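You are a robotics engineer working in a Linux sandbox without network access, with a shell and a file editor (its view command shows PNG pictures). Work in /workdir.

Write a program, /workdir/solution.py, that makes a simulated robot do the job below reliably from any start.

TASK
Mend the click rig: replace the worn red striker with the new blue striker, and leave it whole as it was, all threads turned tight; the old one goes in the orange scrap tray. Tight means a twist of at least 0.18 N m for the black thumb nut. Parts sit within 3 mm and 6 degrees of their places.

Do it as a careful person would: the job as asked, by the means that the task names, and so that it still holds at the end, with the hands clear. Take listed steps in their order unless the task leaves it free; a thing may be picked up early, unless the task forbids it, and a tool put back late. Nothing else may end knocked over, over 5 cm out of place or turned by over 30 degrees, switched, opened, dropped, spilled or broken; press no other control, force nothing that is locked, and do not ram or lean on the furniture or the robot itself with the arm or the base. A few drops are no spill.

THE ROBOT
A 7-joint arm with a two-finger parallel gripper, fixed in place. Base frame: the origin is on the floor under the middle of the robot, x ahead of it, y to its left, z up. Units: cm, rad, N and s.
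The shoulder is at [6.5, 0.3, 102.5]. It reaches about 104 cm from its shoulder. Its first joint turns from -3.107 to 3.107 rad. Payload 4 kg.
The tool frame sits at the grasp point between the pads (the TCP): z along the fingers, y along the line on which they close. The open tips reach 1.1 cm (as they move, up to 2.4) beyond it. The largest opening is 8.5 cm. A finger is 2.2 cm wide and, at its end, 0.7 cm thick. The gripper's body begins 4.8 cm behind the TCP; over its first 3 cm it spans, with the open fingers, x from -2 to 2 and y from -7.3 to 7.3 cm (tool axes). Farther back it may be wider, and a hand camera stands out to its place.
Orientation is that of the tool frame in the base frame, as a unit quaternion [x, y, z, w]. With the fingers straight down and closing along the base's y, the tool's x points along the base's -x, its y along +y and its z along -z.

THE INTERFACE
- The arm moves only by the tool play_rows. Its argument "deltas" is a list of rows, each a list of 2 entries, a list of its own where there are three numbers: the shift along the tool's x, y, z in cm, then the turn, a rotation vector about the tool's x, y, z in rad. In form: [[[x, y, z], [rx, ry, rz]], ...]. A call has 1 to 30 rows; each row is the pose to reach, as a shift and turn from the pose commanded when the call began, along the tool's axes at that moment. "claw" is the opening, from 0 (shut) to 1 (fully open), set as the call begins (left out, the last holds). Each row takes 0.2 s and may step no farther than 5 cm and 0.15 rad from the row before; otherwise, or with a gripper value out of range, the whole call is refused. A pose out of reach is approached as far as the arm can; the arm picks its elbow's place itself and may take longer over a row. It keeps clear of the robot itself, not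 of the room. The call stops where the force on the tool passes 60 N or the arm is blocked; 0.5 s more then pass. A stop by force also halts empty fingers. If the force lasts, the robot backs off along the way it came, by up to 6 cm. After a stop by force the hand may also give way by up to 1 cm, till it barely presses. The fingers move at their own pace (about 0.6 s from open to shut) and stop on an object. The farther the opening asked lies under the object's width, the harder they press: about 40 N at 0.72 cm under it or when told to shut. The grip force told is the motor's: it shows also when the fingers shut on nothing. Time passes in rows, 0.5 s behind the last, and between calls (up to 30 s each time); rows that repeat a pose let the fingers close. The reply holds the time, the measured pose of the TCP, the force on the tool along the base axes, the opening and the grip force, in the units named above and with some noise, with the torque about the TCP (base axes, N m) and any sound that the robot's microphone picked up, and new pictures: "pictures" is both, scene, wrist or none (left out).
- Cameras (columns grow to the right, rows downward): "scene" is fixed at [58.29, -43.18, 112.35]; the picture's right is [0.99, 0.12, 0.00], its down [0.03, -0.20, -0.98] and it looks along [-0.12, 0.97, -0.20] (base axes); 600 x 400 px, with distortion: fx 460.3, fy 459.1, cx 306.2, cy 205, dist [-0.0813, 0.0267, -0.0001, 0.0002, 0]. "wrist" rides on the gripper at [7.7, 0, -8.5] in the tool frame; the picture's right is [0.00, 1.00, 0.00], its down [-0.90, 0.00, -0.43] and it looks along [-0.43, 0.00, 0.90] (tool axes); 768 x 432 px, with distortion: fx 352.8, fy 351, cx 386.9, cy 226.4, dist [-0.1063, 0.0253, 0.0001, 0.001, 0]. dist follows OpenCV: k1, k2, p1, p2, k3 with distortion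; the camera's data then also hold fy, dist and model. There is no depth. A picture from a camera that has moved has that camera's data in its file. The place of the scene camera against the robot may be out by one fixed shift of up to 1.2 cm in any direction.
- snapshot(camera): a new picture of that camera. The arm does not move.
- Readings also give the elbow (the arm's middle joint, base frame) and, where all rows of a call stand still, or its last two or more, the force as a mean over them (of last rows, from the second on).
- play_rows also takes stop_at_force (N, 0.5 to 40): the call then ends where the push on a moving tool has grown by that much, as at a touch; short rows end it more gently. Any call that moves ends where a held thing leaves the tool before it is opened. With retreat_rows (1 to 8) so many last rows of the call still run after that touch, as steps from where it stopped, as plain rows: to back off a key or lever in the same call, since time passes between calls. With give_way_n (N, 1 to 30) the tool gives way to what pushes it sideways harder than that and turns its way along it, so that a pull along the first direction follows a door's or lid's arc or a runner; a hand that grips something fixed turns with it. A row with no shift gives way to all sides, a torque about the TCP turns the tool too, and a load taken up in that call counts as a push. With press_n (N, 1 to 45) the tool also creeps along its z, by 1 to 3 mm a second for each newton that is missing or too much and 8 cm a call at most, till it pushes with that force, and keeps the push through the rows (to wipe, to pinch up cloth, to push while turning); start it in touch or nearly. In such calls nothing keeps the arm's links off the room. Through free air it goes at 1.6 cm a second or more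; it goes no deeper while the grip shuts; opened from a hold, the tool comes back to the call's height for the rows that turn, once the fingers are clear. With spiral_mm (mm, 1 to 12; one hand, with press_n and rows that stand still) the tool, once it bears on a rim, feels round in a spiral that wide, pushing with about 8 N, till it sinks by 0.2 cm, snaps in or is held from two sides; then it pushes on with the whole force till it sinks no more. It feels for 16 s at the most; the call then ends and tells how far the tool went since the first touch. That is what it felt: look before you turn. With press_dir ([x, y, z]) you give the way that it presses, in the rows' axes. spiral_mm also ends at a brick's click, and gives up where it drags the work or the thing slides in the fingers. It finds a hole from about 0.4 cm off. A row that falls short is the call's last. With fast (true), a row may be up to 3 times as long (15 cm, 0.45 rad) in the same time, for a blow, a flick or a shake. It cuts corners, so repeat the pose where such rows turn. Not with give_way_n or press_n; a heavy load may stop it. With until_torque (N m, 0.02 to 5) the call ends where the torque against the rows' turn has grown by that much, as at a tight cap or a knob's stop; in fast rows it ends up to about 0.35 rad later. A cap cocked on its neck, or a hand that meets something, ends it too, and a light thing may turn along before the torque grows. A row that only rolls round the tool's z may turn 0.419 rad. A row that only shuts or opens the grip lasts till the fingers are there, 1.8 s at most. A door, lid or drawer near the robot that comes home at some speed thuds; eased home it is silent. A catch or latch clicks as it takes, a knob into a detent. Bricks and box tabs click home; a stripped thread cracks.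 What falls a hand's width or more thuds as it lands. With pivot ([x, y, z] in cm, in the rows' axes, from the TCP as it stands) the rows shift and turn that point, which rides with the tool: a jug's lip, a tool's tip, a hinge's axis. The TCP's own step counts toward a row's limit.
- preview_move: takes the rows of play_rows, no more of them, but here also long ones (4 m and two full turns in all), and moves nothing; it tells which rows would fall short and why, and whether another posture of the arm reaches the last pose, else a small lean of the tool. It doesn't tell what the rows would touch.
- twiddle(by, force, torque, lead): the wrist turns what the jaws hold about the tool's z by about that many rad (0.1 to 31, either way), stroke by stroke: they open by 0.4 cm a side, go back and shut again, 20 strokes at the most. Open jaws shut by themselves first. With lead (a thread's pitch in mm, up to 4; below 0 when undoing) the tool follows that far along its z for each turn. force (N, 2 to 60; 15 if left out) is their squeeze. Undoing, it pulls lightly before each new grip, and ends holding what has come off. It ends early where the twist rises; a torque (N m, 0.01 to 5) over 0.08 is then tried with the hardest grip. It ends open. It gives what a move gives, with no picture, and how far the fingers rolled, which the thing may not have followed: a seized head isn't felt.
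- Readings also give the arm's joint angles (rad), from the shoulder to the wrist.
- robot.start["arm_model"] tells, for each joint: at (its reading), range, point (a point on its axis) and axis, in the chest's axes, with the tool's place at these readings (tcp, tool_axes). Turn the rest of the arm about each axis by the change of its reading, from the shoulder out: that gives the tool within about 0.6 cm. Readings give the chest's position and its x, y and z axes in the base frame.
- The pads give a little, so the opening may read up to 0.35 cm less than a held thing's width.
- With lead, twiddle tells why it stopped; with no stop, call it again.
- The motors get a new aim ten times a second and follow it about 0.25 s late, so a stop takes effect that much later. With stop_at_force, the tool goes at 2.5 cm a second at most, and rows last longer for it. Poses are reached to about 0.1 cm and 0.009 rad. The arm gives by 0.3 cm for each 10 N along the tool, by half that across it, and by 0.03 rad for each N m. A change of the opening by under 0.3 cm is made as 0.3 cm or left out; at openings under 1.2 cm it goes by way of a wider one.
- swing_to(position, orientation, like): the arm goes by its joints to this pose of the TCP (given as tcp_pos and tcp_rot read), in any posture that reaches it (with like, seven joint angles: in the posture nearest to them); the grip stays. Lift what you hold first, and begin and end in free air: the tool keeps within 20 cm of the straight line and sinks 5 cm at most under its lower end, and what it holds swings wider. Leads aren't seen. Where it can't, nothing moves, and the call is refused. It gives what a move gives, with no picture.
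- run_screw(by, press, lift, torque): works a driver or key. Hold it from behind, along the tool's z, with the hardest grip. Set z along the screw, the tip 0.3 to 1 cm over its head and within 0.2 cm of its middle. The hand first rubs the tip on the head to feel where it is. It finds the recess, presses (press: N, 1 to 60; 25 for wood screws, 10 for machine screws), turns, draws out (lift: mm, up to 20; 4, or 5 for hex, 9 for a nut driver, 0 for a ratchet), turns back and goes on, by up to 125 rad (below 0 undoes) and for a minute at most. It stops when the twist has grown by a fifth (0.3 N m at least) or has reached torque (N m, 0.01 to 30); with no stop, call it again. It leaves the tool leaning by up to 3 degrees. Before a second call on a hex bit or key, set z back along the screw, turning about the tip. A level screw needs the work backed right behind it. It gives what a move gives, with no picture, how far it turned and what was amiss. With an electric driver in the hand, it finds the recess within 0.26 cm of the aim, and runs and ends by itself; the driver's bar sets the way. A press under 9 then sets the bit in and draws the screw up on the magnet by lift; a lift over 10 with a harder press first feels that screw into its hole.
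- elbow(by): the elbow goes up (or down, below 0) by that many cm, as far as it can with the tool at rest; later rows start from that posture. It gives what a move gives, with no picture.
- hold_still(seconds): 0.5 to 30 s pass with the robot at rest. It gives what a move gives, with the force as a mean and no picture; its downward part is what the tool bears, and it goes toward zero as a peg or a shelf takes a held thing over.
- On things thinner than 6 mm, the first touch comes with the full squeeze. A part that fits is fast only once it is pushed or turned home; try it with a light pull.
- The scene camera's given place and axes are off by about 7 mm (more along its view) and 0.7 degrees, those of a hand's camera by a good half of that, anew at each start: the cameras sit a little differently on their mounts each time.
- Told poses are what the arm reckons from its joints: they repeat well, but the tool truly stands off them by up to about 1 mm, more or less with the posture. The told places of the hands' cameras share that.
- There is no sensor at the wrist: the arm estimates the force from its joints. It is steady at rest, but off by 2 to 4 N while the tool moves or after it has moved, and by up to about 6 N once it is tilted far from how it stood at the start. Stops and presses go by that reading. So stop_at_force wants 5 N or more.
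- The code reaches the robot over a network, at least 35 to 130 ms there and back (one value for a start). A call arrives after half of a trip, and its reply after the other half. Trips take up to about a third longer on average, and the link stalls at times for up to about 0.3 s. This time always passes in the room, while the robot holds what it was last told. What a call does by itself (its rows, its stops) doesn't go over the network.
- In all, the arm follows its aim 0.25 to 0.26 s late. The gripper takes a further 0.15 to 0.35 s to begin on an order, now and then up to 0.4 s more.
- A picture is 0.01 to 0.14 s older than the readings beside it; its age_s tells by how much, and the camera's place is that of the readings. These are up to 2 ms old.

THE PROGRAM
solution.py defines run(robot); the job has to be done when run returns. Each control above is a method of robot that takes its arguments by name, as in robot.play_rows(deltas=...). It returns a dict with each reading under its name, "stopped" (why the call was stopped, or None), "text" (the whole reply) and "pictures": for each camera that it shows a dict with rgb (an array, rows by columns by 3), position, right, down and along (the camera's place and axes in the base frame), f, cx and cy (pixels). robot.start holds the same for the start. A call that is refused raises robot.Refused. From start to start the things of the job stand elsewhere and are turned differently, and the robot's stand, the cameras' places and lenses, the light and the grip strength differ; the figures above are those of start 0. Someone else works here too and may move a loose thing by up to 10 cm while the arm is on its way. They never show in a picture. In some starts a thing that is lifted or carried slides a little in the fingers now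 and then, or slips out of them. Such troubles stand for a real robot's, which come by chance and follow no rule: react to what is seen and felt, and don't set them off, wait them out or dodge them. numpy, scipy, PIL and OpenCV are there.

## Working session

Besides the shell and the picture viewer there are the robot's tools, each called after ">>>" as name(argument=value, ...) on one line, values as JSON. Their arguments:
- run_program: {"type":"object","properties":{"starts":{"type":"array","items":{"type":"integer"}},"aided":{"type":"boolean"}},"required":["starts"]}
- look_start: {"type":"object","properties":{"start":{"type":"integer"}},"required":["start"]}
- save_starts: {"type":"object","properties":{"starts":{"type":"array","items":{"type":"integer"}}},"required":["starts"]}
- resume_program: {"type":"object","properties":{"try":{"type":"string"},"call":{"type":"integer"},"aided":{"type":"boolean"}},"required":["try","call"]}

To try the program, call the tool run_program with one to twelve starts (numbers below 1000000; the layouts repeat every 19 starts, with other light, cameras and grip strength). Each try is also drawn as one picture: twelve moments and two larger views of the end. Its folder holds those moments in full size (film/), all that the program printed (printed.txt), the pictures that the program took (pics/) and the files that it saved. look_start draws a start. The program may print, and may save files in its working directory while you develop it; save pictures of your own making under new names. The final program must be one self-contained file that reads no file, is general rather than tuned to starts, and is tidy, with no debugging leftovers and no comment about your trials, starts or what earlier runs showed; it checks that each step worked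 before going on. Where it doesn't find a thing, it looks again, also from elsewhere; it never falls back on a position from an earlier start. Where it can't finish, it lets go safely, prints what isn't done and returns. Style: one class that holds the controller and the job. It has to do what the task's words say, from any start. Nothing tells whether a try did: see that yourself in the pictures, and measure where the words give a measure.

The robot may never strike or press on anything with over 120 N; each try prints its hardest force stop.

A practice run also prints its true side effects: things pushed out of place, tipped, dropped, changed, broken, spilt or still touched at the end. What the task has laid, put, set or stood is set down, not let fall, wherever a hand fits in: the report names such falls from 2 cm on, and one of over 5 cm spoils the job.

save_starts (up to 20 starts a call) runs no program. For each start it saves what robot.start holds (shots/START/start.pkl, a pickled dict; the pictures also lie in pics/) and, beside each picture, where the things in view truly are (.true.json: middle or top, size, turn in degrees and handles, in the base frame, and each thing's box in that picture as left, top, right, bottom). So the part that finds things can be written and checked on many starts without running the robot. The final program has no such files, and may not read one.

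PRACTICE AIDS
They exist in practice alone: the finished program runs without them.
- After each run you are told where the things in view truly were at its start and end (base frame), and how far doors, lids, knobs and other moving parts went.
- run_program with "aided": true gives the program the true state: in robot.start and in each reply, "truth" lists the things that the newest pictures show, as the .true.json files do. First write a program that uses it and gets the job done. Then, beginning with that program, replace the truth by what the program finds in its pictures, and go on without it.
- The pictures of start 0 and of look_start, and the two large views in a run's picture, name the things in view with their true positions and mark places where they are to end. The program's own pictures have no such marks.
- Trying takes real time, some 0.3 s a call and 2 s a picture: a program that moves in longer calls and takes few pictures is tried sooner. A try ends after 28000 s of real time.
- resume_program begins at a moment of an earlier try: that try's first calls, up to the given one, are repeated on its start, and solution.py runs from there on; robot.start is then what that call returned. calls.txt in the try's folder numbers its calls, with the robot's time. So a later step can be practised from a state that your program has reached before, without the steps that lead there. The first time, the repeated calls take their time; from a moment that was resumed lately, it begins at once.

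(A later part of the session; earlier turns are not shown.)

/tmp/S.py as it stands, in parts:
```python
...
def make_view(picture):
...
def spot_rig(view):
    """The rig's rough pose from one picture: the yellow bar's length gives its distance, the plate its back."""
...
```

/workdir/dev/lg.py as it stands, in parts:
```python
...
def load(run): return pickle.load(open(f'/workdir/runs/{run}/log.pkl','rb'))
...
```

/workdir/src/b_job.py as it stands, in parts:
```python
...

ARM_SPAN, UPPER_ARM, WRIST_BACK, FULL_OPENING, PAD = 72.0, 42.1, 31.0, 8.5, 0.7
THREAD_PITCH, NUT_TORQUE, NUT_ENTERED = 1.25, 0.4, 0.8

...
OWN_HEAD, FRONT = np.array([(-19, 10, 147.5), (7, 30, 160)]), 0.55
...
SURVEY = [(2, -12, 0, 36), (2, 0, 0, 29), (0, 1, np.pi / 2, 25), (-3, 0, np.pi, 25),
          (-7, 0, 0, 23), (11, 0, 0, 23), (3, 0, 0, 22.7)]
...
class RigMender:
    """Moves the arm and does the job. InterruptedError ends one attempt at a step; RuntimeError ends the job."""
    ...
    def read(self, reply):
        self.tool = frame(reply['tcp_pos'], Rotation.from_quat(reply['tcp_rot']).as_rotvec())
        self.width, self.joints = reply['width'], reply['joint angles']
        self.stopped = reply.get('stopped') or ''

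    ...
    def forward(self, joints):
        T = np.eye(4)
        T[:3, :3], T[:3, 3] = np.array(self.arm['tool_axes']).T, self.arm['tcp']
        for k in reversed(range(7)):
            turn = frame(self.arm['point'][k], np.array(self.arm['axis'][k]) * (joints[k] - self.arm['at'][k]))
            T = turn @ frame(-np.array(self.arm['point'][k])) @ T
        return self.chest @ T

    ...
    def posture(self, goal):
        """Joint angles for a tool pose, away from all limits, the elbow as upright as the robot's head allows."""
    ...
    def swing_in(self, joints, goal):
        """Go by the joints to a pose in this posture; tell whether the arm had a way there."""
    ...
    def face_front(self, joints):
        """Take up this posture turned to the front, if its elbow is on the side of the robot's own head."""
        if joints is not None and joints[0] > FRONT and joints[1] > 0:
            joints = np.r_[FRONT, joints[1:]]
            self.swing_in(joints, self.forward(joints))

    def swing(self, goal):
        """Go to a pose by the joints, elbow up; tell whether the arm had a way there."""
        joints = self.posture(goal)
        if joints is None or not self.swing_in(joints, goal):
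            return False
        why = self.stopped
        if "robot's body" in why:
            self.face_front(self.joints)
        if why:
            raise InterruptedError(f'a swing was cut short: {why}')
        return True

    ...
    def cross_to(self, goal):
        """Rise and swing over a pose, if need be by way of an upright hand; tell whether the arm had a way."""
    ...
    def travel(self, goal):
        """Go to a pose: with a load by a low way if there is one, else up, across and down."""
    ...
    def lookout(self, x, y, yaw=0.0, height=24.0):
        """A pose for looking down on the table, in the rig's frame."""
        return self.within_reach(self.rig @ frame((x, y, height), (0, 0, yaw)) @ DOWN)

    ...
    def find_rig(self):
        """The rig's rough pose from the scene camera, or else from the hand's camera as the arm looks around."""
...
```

```bash
cd /workdir && python3 - <<'E'
import pickle, glob, sys; sys.path.insert(0,'/tmp')
from S import *
for d in sorted(glob.glob('shots/1???')):
    t=pickle.load(open(d+'/start.pkl','rb')); n=int(d[6:])
    f=spot_rig(make_view(t['pictures']['scene']))
    print(n,n%19,t['tcp_pos'],np.round(t['joint angles'][:4],2), None if not f else (f.pose[:3,3].round(1), round(f.match,2)))
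E
```

```text
1006 18 [33.53, 17.08, 118.95] [ 0.54  0.04 -0.01  1.36] (array([26.9, 58.7, 76.2]), np.float64(0.99))
1011 4 [-1.36, 37.58, 114.95] [ 1.65  0.17 -0.14  1.34] (array([27.5, 58.5, 76.9]), np.float64(0.85))
1012 5 [24.98, 28.17, 117.65] [1.06 0.06 0.09 1.38] (array([25.7, 59.1, 74.5]), np.float64(0.98))
1025 18 [7.39, 36.88, 117.06] [1.54 0.13 0.02 1.31] (array([26.7, 59.5, 75. ]), np.float64(0.84))
1030 4 [34.78, 30.88, 118.65] [0.83 0.28 0.02 1.08] (array([27.3, 58.4, 75.9]), np.float64(0.86))
1031 5 [25.91, 27.27, 117.18] [0.98 0.06 0.05 1.4 ] (array([26.8, 58.3, 74.5]), np.float64(0.97))
1044 18 [2.45, 37.55, 109.57] [ 1.66  0.16 -0.    1.53] (array([26.5, 58.3, 75.2]), np.float64(0.88))
1049 4 [-16.95, 43.31, 107.19] [ 1.64  0.53 -0.76  1.2 ] (array([26.4, 59. , 75.4]), np.float64(0.92))
1050 5 [26.19, 27.01, 120.06] [0.93 0.07 0.   1.29] (array([24.9, 60.8, 75.7]), np.float64(0.81))
1063 18 [49.57, 22.37, 111.06] [ 0.2   0.48 -0.5   1.09] (array([26.2, 60.2, 76.3]), np.float64(0.93))
1068 4 [-0.98, 37.61, 115.97] [ 1.71  0.17 -0.06  1.31] (array([25.9, 60.1, 75. ]), np.float64(0.93))
1069 5 [3.1, 37.51, 111.71] [ 1.63  0.15 -0.02  1.47] (array([25.9, 60. , 76.2]), np.float64(0.83))
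1082 18 [12.24, 35.6, 111.3] [ 1.39  0.11 -0.01  1.52] (array([24.9, 58.6, 75.9]), np.float64(0.8))
1087 4 [24.71, 38.76, 109.53] [1.15 0.28 0.04 1.37] (array([26.5, 59.7, 74.8]), np.float64(0.93))
1088 5 [35.2, 29.53, 111.11] [0.8  0.24 0.02 1.37] (array([27.5, 57.1, 75.5]), np.float64(0.91))
1101 18 [14.04, 34.83, 117.33] [1.41 0.11 0.08 1.34] (array([26.6, 59.7, 74.7]), np.float64(0.85))
1106 4 [40.01, 22.64, 114.01] [ 0.38  0.24 -0.28  1.29] (array([25.1, 60. , 75.1]), np.float64(0.89))
1107 5 [5.78, 37.17, 114.43] [1.59 0.14 0.02 1.4 ] (array([24.9, 60.2, 75.3]), np.float64(0.85))
1120 18 [-6.73, 36.96, 112.69] [ 1.27  0.28 -0.87  1.37] (array([25.9, 59.2, 75.6]), np.float64(0.93))
1125 4 [27.45, 25.71, 112.1] [ 0.82  0.05 -0.05  1.57] (array([28.8, 56. , 75.6]), np.float64(0.99))
```

```bash
cd /workdir && cat > dev/pmast2.py <<'E'

class Watch:
    def __init__(s, robot): s._r, s.start, s.Refused, s.n = robot, robot.start, robot.Refused, 0
    def __getattr__(s, name):
        def call(**kw):
            s.n += 1
            try: r = getattr(s._r, name)(**kw)
            except s.Refused as e:
                print(s.n, 'refused', name, np.round(kw.get('like', []), 2), str(e)[:60]); raise
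            bad = [l for l in r['text'].split('\n') if 'leant' in l]
            if bad or r.get('stopped'): print(s.n, name, bad, r.get('stopped'), r['joint angles'])
            return r
        return call

def run(robot):
    m = RigMender(Watch(robot))
    try:
        m.face_front(m.joints)
        m.find_rig()
        m.face_front(m.posture(m.lookout(*SURVEY[0])))
        ok = [m.swing(m.lookout(*p)) for p in SURVEY[:2]]
        for x, y, h in ((-24, -17, 29), (-8, -17, 29), (-24, 6, 29), (-24, -17, 29), (8, -17, 29), (-13, -18.5, 24)):
            ok.append(m.cross_to(m.lookout(x, y, height=h)))
        for x, y in ((-15, -18.5), (-24, -18.5)):
            m.travel(m.lookout(x, y, height=8))
        ok.append(m.cross_to(m.lookout(0, -10, height=28)))
        print('ok', ''.join(str(int(k)) for k in ok))
    except InterruptedError as e:
        print('interrupted', e)
E
cat src/a_vision.py src/b_job.py dev/pmast2.py > solution.py
```

```text
(no output)
```

>>> run_program(starts=[607,138,1011,1025,1049,1068,1101,1107,1120,1012], aided=true)

```text
start 607: the program ran to its end; ended at 49 s after 17 calls; force stops 0; side effects: none; picture: runs/031_start607/film.png
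truly, at the start (base frame, cm): new blue striker middle [48.5, 63.0, 79.0], turned 0.0 degrees; blue striker middle [28.1, 59.0, 82.4], turned 0.0 degrees; orange buffer middle [24.9, 59.0, 85.5], turned 0.0 degrees; white coil block middle [26.5, 59.0, 87.7], turned 0.0 degrees; yellow clamp bar middle [26.5, 59.0, 89.3], turned 0.0 degrees; black thumb nut middle [17.7, 59.0, 90.4], turned 0.0 degrees; black thumb nut middle [35.3, 59.0, 90.4], turned 0.0 degrees; worn red striker middle [24.9, 59.0, 82.4], turned 0.0 degrees; orange scrap tray top [0.5, 63.0, 75.4], turned 0.0 degrees
truly, at the end (base frame, cm): new blue striker middle [48.5, 63.0, 79.0], turned 0.0 degrees; blue striker middle [28.1, 59.0, 82.4], turned 0.0 degrees; orange buffer middle [24.9, 59.0, 85.5], turned 0.0 degrees; white coil block middle [26.5, 59.0, 87.7], turned 0.0 degrees; yellow clamp bar middle [26.5, 59.0, 89.3], turned 0.0 degrees; black thumb nut middle [17.7, 59.0, 90.4], turned 0.0 degrees; black thumb nut middle [35.3, 59.0, 90.4], turned 0.0 degrees; worn red striker middle [24.9, 59.0, 82.4], turned 0.0 degrees; orange scrap tray top [0.5, 63.0, 75.4], turned 0.0 degrees; right mouse button middle [24.7, 60.7, 78.9], turned to -0.0 degrees (shut 0.0, open 1.0); left mouse button middle [28.3, 60.7, 78.9], turned to -0.0 degrees (shut 0.0, open 1.0); finished mouse middle [26.5, 63.3, 78.1], turned 0.0 degrees; white palm cover middle [26.5, 67.2, 78.6], turned 0.0 degrees; orange scrap tray middle [0.5, 63.0, 76.2], turned 0.0 degrees; leaflet middle [29.9, 88.9, 88.3], turned 0.0 degrees
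truly, parts that move: left mouse button turns from 0 (shut) to 1 (open) degrees: -0 at the start, -0 to -0 on the way, -0 at the end; right mouse button turns from 0 (shut) to 1 (open) degrees: -0 at the start, -0 to -0 on the way, -0 at the end
ok 111111111

start 138: the program ran to its end; ended at 49 s after 17 calls; force stops 0; side effects: none; picture: runs/031_start138/film.png
truly, at the start (base frame, cm): new blue striker middle [48.5, 63.0, 79.0], turned 0.0 degrees; blue striker middle [28.1, 59.0, 82.4], turned 0.0 degrees; orange buffer middle [24.9, 59.0, 85.5], turned 0.0 degrees; orange buffer middle [28.1, 59.0, 85.5], turned 0.0 degrees; white coil block middle [26.5, 59.0, 87.7], turned 0.0 degrees; yellow clamp bar middle [26.5, 59.0, 89.3], turned 0.0 degrees; black thumb nut middle [17.7, 59.0, 90.4], turned 0.0 degrees; black thumb nut middle [35.3, 59.0, 90.4], turned 0.0 degrees; worn red striker middle [24.9, 59.0, 82.4], turned 0.0 degrees; orange scrap tray top [0.5, 63.0, 75.4], turned 0.0 degrees
truly, at the end (base frame, cm): new blue striker middle [48.5, 63.0, 79.0], turned 0.0 degrees; blue striker middle [28.1, 59.0, 82.4], turned 0.0 degrees; orange buffer middle [24.9, 59.0, 85.5], turned 0.0 degrees; orange buffer middle [28.1, 59.0, 85.5], turned 0.0 degrees; white coil block middle [26.5, 59.0, 87.7], turned 0.0 degrees; yellow clamp bar middle [26.5, 59.0, 89.3], turned 0.0 degrees; black thumb nut middle [17.7, 59.0, 90.4], turned 0.0 degrees; black thumb nut middle [35.3, 59.0, 90.4], turned 0.0 degrees; worn red striker middle [24.9, 59.0, 82.4], turned 0.0 degrees; orange scrap tray top [0.5, 63.0, 75.4], turned 0.0 degrees; right mouse button middle [24.7, 60.7, 78.9], turned to -0.0 degrees (shut 0.0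, open 1.0); left mouse button middle [28.3, 60.7, 78.9], turned to -0.0 degrees (shut 0.0, open 1.0); finished mouse middle [26.5, 63.3, 78.1], turned 0.0 degrees; white palm cover middle [26.5, 67.2, 78.6], turned 0.0 degrees; orange scrap tray middle [0.5, 63.0, 76.2], turned 0.0 degrees; leaflet middle [26.2, 91.0, 88.3], turned 4.0 degrees
truly, parts that move: left mouse button turns from 0 (shut) to 1 (open) degrees: -0 at the start, -0 to -0 on the way, -0 at the end; right mouse button turns from 0 (shut) to 1 (open) degrees: -0 at the start, -0 to -0 on the way, -0 at the end
ok 111111111

start 1011: the program ran to its end; ended at 47 s after 17 calls; force stops 0; side effects: none; picture: runs/031_start1011/film.png
truly, at the start (base frame, cm): new blue striker middle [48.5, 63.0, 79.0], turned 0.0 degrees; blue striker middle [28.1, 59.0, 82.4], turned 0.0 degrees; orange buffer middle [24.9, 59.0, 85.5], turned 0.0 degrees; orange buffer middle [28.1, 59.0, 85.5], turned 0.0 degrees; white coil block middle [26.5, 59.0, 87.7], turned 0.0 degrees; yellow clamp bar middle [26.5, 59.0, 89.3], turned 0.0 degrees; black thumb nut middle [17.7, 59.0, 90.4], turned 0.0 degrees; black thumb nut middle [35.3, 59.0, 90.4], turned 0.0 degrees; worn red striker middle [24.9, 59.0, 82.4], turned 0.0 degrees; orange scrap tray top [0.5, 63.0, 75.4], turned 0.0 degrees
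truly, at the end (base frame, cm): new blue striker middle [48.5, 63.0, 79.0], turned 0.0 degrees; blue striker middle [28.1, 59.0, 82.4], turned 0.0 degrees; orange buffer middle [24.9, 59.0, 85.5], turned 0.0 degrees; orange buffer middle [28.1, 59.0, 85.5], turned 0.0 degrees; white coil block middle [26.5, 59.0, 87.7], turned 0.0 degrees; yellow clamp bar middle [26.5, 59.0, 89.3], turned 0.0 degrees; black thumb nut middle [17.7, 59.0, 90.4], turned 0.0 degrees; black thumb nut middle [35.3, 59.0, 90.4], turned 0.0 degrees; worn red striker middle [24.9, 59.0, 82.4], turned 0.0 degrees; orange scrap tray top [0.5, 63.0, 75.4], turned 0.0 degrees; left mouse button middle [28.3, 60.7, 78.9], turned to -0.0 degrees (shut 0.0, open 1.0); right mouse button middle [24.7, 60.7, 78.9], turned to -0.0 degrees (shut 0.0, open 1.0); finished mouse middle [26.5, 63.3, 78.1], turned 0.0 degrees; white palm cover middle [26.5, 67.2, 78.6], turned 0.0 degrees; orange scrap tray middle [0.5, 63.0, 76.2], turned 0.0 degrees
truly, parts that move: left mouse button turns from 0 (shut) to 1 (open) degrees: -0 at the start, -0 to -0 on the way, -0 at the end; right mouse button turns from 0 (shut) to 1 (open) degrees: -0 at the start, -0 to -0 on the way, -0 at the end
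ok 111111111

start 1025: the program ran to its end; ended at 48 s after 17 calls; force stops 0; side effects: none; picture: runs/031_start1025/film.png
truly, at the start (base frame, cm): new blue striker middle [48.5, 63.0, 79.0], turned 0.0 degrees; blue striker middle [28.1, 59.0, 82.4], turned 0.0 degrees; orange buffer middle [24.9, 59.0, 85.5], turned 0.0 degrees; orange buffer middle [28.1, 59.0, 85.5], turned 0.0 degrees; white coil block middle [26.5, 59.0, 87.7], turned 0.0 degrees; yellow clamp bar middle [26.5, 59.0, 89.3], turned 0.0 degrees; black thumb nut middle [17.7, 59.0, 90.4], turned 0.0 degrees; black thumb nut middle [35.3, 59.0, 90.4], turned 0.0 degrees; worn red striker middle [24.9, 59.0, 82.4], turned 0.0 degrees; orange scrap tray top [0.5, 63.0, 75.4], turned 0.0 degrees
truly, at the end (base frame, cm): new blue striker middle [48.5, 63.0, 79.0], turned 0.0 degrees; blue striker middle [28.1, 59.0, 82.4], turned 0.0 degrees; orange buffer middle [24.9, 59.0, 85.5], turned 0.0 degrees; orange buffer middle [28.1, 59.0, 85.5], turned 0.0 degrees; white coil block middle [26.5, 59.0, 87.7], turned 0.0 degrees; yellow clamp bar middle [26.5, 59.0, 89.3], turned 0.0 degrees; black thumb nut middle [17.7, 59.0, 90.4], turned 0.0 degrees; black thumb nut middle [35.3, 59.0, 90.4], turned 0.0 degrees; worn red striker middle [24.9, 59.0, 82.4], turned 0.0 degrees; orange scrap tray top [0.5, 63.0, 75.4], turned 0.0 degrees; left mouse button middle [28.3, 60.7, 78.9], turned to -0.0 degrees (shut 0.0, open 1.0); right mouse button middle [24.7, 60.7, 78.9], turned to -0.0 degrees (shut 0.0, open 1.0); finished mouse middle [26.5, 63.3, 78.1], turned 0.0 degrees; white palm cover middle [26.5, 67.2, 78.6], turned 0.0 degrees; orange scrap tray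 middle [0.5, 63.0, 76.2], turned 0.0 degrees; leaflet middle [29.9, 88.9, 88.3], turned -1.0 degrees
truly, parts that move: left mouse button turns from 0 (shut) to 1 (open) degrees: -0 at the start, -0 to -0 on the way, -0 at the end; right mouse button turns from 0 (shut) to 1 (open) degrees: -0 at the start, -0 to -0 on the way, -0 at the end
ok 111111111

start 1049: the program ran to its end; ended at 47 s after 17 calls; force stops 0; side effects: none; picture: runs/031_start1049/film.png
truly, at the start (base frame, cm): new blue striker middle [48.5, 63.0, 79.0], turned 0.0 degrees; blue striker middle [28.1, 59.0, 82.4], turned 0.0 degrees; orange buffer middle [24.9, 59.0, 85.5], turned 0.0 degrees; orange buffer middle [28.1, 59.0, 85.5], turned 0.0 degrees; white coil block middle [26.5, 59.0, 87.7], turned 0.0 degrees; yellow clamp bar middle [26.5, 59.0, 89.3], turned 0.0 degrees; black thumb nut middle [17.7, 59.0, 90.4], turned 0.0 degrees; black thumb nut middle [35.3, 59.0, 90.4], turned 0.0 degrees; worn red striker middle [24.9, 59.0, 82.4], turned 0.0 degrees; orange scrap tray top [0.5, 63.0, 75.4], turned 0.0 degrees; orange scrap tray middle [0.5, 63.0, 76.2], turned 0.0 degrees
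truly, at the end (base frame, cm): new blue striker middle [48.5, 63.0, 79.0], turned 0.0 degrees; blue striker middle [28.1, 59.0, 82.4], turned 0.0 degrees; orange buffer middle [24.9, 59.0, 85.5], turned 0.0 degrees; orange buffer middle [28.1, 59.0, 85.5], turned 0.0 degrees; white coil block middle [26.5, 59.0, 87.7], turned 0.0 degrees; yellow clamp bar middle [26.5, 59.0, 89.3], turned 0.0 degrees; black thumb nut middle [17.7, 59.0, 90.4], turned 0.0 degrees; black thumb nut middle [35.3, 59.0, 90.4], turned 0.0 degrees; worn red striker middle [24.9, 59.0, 82.4], turned 0.0 degrees; orange scrap tray top [0.5, 63.0, 75.4], turned 0.0 degrees; right mouse button middle [24.7, 60.7, 78.9], turned to -0.0 degrees (shut 0.0, open 1.0); left mouse button middle [28.3, 60.7, 78.9], turned to -0.0 degrees (shut 0.0, open 1.0); finished mouse middle [26.5, 63.3, 78.1], turned 0.0 degrees; white palm cover middle [26.5, 67.2, 78.6], turned 0.0 degrees; orange scrap tray middle [0.5, 63.0, 76.2], turned 0.0 degrees
truly, parts that move: left mouse button turns from 0 (shut) to 1 (open) degrees: -0 at the start, -0 to -0 on the way, -0 at the end; right mouse button turns from 0 (shut) to 1 (open) degrees: -0 at the start, -0 to -0 on the way, -0 at the end
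ok 111111111

start 1068: the program ran to its end; ended at 47 s after 17 calls; force stops 0; side effects: none; picture: runs/031_start1068/film.png
truly, at the start (base frame, cm): new blue striker middle [48.5, 63.0, 79.0], turned 0.0 degrees; blue striker middle [28.1, 59.0, 82.4], turned 0.0 degrees; orange buffer middle [24.9, 59.0, 85.5], turned 0.0 degrees; orange buffer middle [28.1, 59.0, 85.5], turned 0.0 degrees; white coil block middle [26.5, 59.0, 87.7], turned 0.0 degrees; yellow clamp bar middle [26.5, 59.0, 89.3], turned 0.0 degrees; black thumb nut middle [17.7, 59.0, 90.4], turned 0.0 degrees; black thumb nut middle [35.3, 59.0, 90.4], turned 0.0 degrees; worn red striker middle [24.9, 59.0, 82.4], turned 0.0 degrees; orange scrap tray top [0.5, 63.0, 75.4], turned 0.0 degrees
truly, at the end (base frame, cm): new blue striker middle [48.5, 63.0, 79.0], turned 0.0 degrees; blue striker middle [28.1, 59.0, 82.4], turned 0.0 degrees; orange buffer middle [24.9, 59.0, 85.5], turned 0.0 degrees; orange buffer middle [28.1, 59.0, 85.5], turned 0.0 degrees; white coil block middle [26.5, 59.0, 87.7], turned 0.0 degrees; yellow clamp bar middle [26.5, 59.0, 89.3], turned 0.0 degrees; black thumb nut middle [17.7, 59.0, 90.4], turned 0.0 degrees; black thumb nut middle [35.3, 59.0, 90.4], turned 0.0 degrees; worn red striker middle [24.9, 59.0, 82.4], turned 0.0 degrees; orange scrap tray top [0.5, 63.0, 75.4], turned 0.0 degrees; right mouse button middle [24.7, 60.7, 78.9], turned to -0.0 degrees (shut 0.0, open 1.0); left mouse button middle [28.3, 60.7, 78.9], turned to -0.0 degrees (shut 0.0, open 1.0); finished mouse middle [26.5, 63.3, 78.1], turned 0.0 degrees; white palm cover middle [26.5, 67.2, 78.6], turned 0.0 degrees; orange scrap tray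 middle [0.5, 63.0, 76.2], turned 0.0 degrees; leaflet middle [16.3, 89.4, 88.3], turned -13.0 degrees
truly, parts that move: left mouse button turns from 0 (shut) to 1 (open) degrees: -0 at the start, -0 to -0 on the way, -0 at the end; right mouse button turns from 0 (shut) to 1 (open) degrees: -0 at the start, -0 to -0 on the way, -0 at the end
ok 111111111

start 1101: the program ran to its end; ended at 48 s after 17 calls; force stops 0; side effects: none; picture: runs/031_start1101/film.png
truly, at the start (base frame, cm): new blue striker middle [48.5, 63.0, 79.0], turned 0.0 degrees; blue striker middle [28.1, 59.0, 82.4], turned 0.0 degrees; white coil block middle [26.5, 59.0, 87.7], turned 0.0 degrees; yellow clamp bar middle [26.5, 59.0, 89.3], turned 0.0 degrees; black thumb nut middle [17.7, 59.0, 90.4], turned 0.0 degrees; black thumb nut middle [35.3, 59.0, 90.4], turned 0.0 degrees; worn red striker middle [24.9, 59.0, 82.4], turned 0.0 degrees; orange scrap tray top [0.5, 63.0, 75.4], turned 0.0 degrees
truly, at the end (base frame, cm): new blue striker middle [48.5, 63.0, 79.0], turned 0.0 degrees; blue striker middle [28.1, 59.0, 82.4], turned 0.0 degrees; white coil block middle [26.5, 59.0, 87.7], turned 0.0 degrees; yellow clamp bar middle [26.5, 59.0, 89.3], turned 0.0 degrees; black thumb nut middle [17.7, 59.0, 90.4], turned 0.0 degrees; black thumb nut middle [35.3, 59.0, 90.4], turned 0.0 degrees; worn red striker middle [24.9, 59.0, 82.4], turned 0.0 degrees; orange scrap tray top [0.5, 63.0, 75.4], turned 0.0 degrees; left mouse button middle [28.3, 60.7, 78.9], turned to -0.0 degrees (shut 0.0, open 1.0); yellow speed button middle [26.5, 62.4, 79.6], slid to -0.0 (shut 0.0, open 0.1); right mouse button middle [24.7, 60.7, 78.9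], turned to -0.0 degrees (shut 0.0, open 1.0); finished mouse middle [26.5, 63.3, 78.1], turned 0.0 degrees; white palm cover middle [26.5, 67.2, 78.6], turned 0.0 degrees; orange scrap tray middle [0.5, 63.0, 76.2], turned 0.0 degrees; leaflet middle [29.9, 88.9, 88.3], turned 0.0 degrees
truly, parts that move: left mouse button turns from 0 (shut) to 1 (open) degrees: -0 at the start, -0 to -0 on the way, -0 at the end; yellow speed button slides from 0 (shut) to 1 (open) mm: -0 at the start, -0 to -0 on the way, -0 at the end; right mouse button turns from 0 (shut) to 1 (open) degrees: -0 at the start, -0 to -0 on the way, -0 at the end
ok 111111111

start 1107: the program ran to its end; ended at 8 s after 4 calls; force stops 0; side effects: none; picture: runs/031_start1107/film.png
truly, at the start (base frame, cm): new blue striker middle [48.5, 63.0, 79.0], turned 0.0 degrees; blue striker middle [28.1, 59.0, 82.4], turned 0.0 degrees; orange buffer middle [24.9, 59.0, 85.5], turned 0.0 degrees; orange buffer middle [28.1, 59.0, 85.5], turned 0.0 degrees; white coil block middle [26.5, 59.0, 87.7], turned 0.0 degrees; yellow clamp bar middle [26.5, 59.0, 89.3], turned 0.0 degrees; black thumb nut middle [17.7, 59.0, 90.4], turned 0.0 degrees; black thumb nut middle [35.3, 59.0, 90.4], turned 0.0 degrees; worn red striker middle [24.9, 59.0, 82.4], turned 0.0 degrees; orange scrap tray top [0.5, 63.0, 75.4], turned 0.0 degrees
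truly, at the end (base frame, cm): new blue striker middle [48.5, 63.0, 79.0], turned 0.0 degrees; blue striker middle [28.1, 59.0, 82.4], turned 0.0 degrees; orange buffer middle [24.9, 59.0, 85.5], turned 0.0 degrees; orange buffer middle [28.1, 59.0, 85.5], turned 0.0 degrees; white coil block middle [26.5, 59.0, 87.7], turned 0.0 degrees; yellow clamp bar middle [26.5, 59.0, 89.3], turned 0.0 degrees; black thumb nut middle [17.7, 59.0, 90.4], turned 0.0 degrees; black thumb nut middle [35.3, 59.0, 90.4], turned 0.0 degrees; worn red striker middle [24.9, 59.0, 82.4], turned 0.0 degrees; orange scrap tray top [0.5, 63.0, 75.4], turned 0.0 degrees
truly, parts that move: right mouse button turns from 0 (shut) to 1 (open) degrees: -0 at the start, -0 to -0 on the way, -0 at the end
1 swing_to [] the arm was blocked (arm near the robot's body); the commanded pose is now the measured one [1.56, 0.134, 0.03, 1.403, -0.021, 1.592, 1.566]
2 swing_to [] the arm was blocked (arm near the robot's body); the commanded pose is now the measured one [1.51, 0.147, 0.068, 1.424, -0.063, 1.55, 1.393]
3 swing_to [] the arm was blocked (arm near the robot's body); the commanded pose is now the measured one [1.508, 0.148, 0.068, 1.422, -0.061, 1.546, 1.374]
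interrupted a swing was cut short: the arm was blocked (arm near the robot's body); the commanded pose is now the measured one

start 1120: the program ran to its end; ended at 46 s after 17 calls; force stops 0; side effects: none; picture: runs/031_start1120/film.png
truly, at the start (base frame, cm): new blue striker middle [48.5, 63.0, 79.0], turned 0.0 degrees; blue striker middle [28.1, 59.0, 82.4], turned 0.0 degrees; orange buffer middle [24.9, 59.0, 85.5], turned 0.0 degrees; orange buffer middle [28.1, 59.0, 85.5], turned 0.0 degrees; white coil block middle [26.5, 59.0, 87.7], turned 0.0 degrees; yellow clamp bar middle [26.5, 59.0, 89.3], turned 0.0 degrees; black thumb nut middle [17.7, 59.0, 90.4], turned 0.0 degrees; black thumb nut middle [35.3, 59.0, 90.4], turned 0.0 degrees; worn red striker middle [24.9, 59.0, 82.4], turned 0.0 degrees; orange scrap tray top [0.5, 63.0, 75.4], turned 0.0 degrees
truly, at the end (base frame, cm): new blue striker middle [48.5, 63.0, 79.0], turned 0.0 degrees; blue striker middle [28.1, 59.0, 82.4], turned 0.0 degrees; orange buffer middle [24.9, 59.0, 85.5], turned 0.0 degrees; orange buffer middle [28.1, 59.0, 85.5], turned 0.0 degrees; white coil block middle [26.5, 59.0, 87.7], turned 0.0 degrees; yellow clamp bar middle [26.5, 59.0, 89.3], turned 0.0 degrees; black thumb nut middle [17.7, 59.0, 90.4], turned 0.0 degrees; black thumb nut middle [35.3, 59.0, 90.4], turned 0.0 degrees; worn red striker middle [24.9, 59.0, 82.4], turned 0.0 degrees; orange scrap tray top [0.5, 63.0, 75.4], turned 0.0 degrees; right mouse button middle [24.7, 60.7, 78.9], turned to -0.0 degrees (shut 0.0, open 1.0); left mouse button middle [28.3, 60.7, 78.9], turned to -0.0 degrees (shut 0.0, open 1.0); finished mouse middle [26.5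, 63.3, 78.1], turned 0.0 degrees; white palm cover middle [26.5, 67.2, 78.6], turned 0.0 degrees; orange scrap tray middle [0.5, 63.0, 76.2], turned 0.0 degrees; leaflet middle [29.9, 88.9, 88.3], turned -1.0 degrees
truly, parts that move: right mouse button turns from 0 (shut) to 1 (open) degrees: -0 at the start, -0 to -0 on the way, -0 at the end; left mouse button turns from 0 (shut) to 1 (open) degrees: -0 at the start, -0 to -0 on the way, -0 at the end
ok 111111111

start 1012: the program ran to its end; ended at 48 s after 17 calls; force stops 0; side effects: none; picture: runs/031_start1012/film.png
truly, at the start (base frame, cm): new blue striker middle [48.5, 63.0, 79.0], turned 0.0 degrees; blue striker middle [28.1, 59.0, 82.4], turned 0.0 degrees; orange buffer middle [24.9, 59.0, 85.5], turned 0.0 degrees; orange buffer middle [28.1, 59.0, 85.5], turned 0.0 degrees; white coil block middle [26.5, 59.0, 87.7], turned 0.0 degrees; yellow clamp bar middle [26.5, 59.0, 89.3], turned 0.0 degrees; black thumb nut middle [17.7, 59.0, 90.4], turned 0.0 degrees; black thumb nut middle [35.3, 59.0, 90.4], turned 0.0 degrees; worn red striker middle [24.9, 59.0, 82.4], turned 0.0 degrees; orange scrap tray top [0.5, 63.0, 75.4], turned 0.0 degrees
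truly, at the end (base frame, cm): new blue striker middle [48.5, 63.0, 79.0], turned 0.0 degrees; blue striker middle [28.1, 59.0, 82.4], turned 0.0 degrees; orange buffer middle [24.9, 59.0, 85.5], turned 0.0 degrees; orange buffer middle [28.1, 59.0, 85.5], turned 0.0 degrees; white coil block middle [26.5, 59.0, 87.7], turned 0.0 degrees; yellow clamp bar middle [26.5, 59.0, 89.3], turned 0.0 degrees; black thumb nut middle [17.7, 59.0, 90.4], turned 0.0 degrees; black thumb nut middle [35.3, 59.0, 90.4], turned 0.0 degrees; worn red striker middle [24.9, 59.0, 82.4], turned 0.0 degrees; orange scrap tray top [0.5, 63.0, 75.4], turned 0.0 degrees; right mouse button middle [24.7, 60.7, 78.9], turned to -0.0 degrees (shut 0.0, open 1.0); left mouse button middle [28.3, 60.7, 78.9], turned to -0.0 degrees (shut 0.0, open 1.0); finished mouse middle [26.5, 63.3, 78.1], turned 0.0 degrees; white palm cover middle [26.5, 67.2, 78.6], turned 0.0 degrees; orange scrap tray middle [0.5, 63.0, 76.2], turned 0.0 degrees
truly, parts that move: left mouse button turns from 0 (shut) to 1 (open) degrees: -0 at the start, -0 to -0 on the way, -0 at the end; right mouse button turns from 0 (shut) to 1 (open) degrees: -0 at the start, -0 to -0 on the way, -0 at the end
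ok 111111111
```

```bash
cd /workdir && python3 - <<'E'
p='src/b_job.py'; t=open(p).read()
def rep(a,b):
    global t
    assert t.count(a)==1,(t.count(a),a)
    t=t.replace(a,b)
rep("""ARM_SPAN, UPPER_ARM, WRIST_BACK, FULL_OPENING, PAD = 72.0, 42.1, 31.0, 8.5, 0.7
""","""UPPER_ARM, FOREARM, ARM_SPAN, WRIST_BACK, FULL_OPENING, PAD = 42.1, 31.4, 72.0, 31.0, 8.5, 0.7
""")
rep('''    def swing(self, goal):
''','''    def leave_own_head(self):
        """If the arm is on the side of the robot's own head, dip the forearm under it and turn to the front."""
        if self.joints[0] > FRONT and self.joints[1] > 0:
            dip = max(self.tool[2, 3] - self.shoulder[2], 0) / FOREARM
            joints = self.joints + dip * np.array([0, 0, 0, 1, 0, -1, 0])
            self.swing_in(joints, self.forward(joints))
            self.face_front(joints)

    def swing(self, goal):
''')
rep("""            self.face_front(self.joints)
        if why:""","""            self.leave_own_head()
        if why:""")
rep("""        self.face_front(self.joints)
        self.find_rig()""","""        self.leave_own_head()
        self.find_rig()""")
open(p,'w').write(t)
p='dev/pmast2.py'; t=open(p).read()
rep("m.face_front(m.joints)","m.leave_own_head(); print(m.joints, m.tool[:3,3])")
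open(p,'w').write(t)
E
cat src/a_vision.py src/b_job.py dev/pmast2.py > solution.py; awk 'length>120' src/b_job.py
```

```text
(no output)
```

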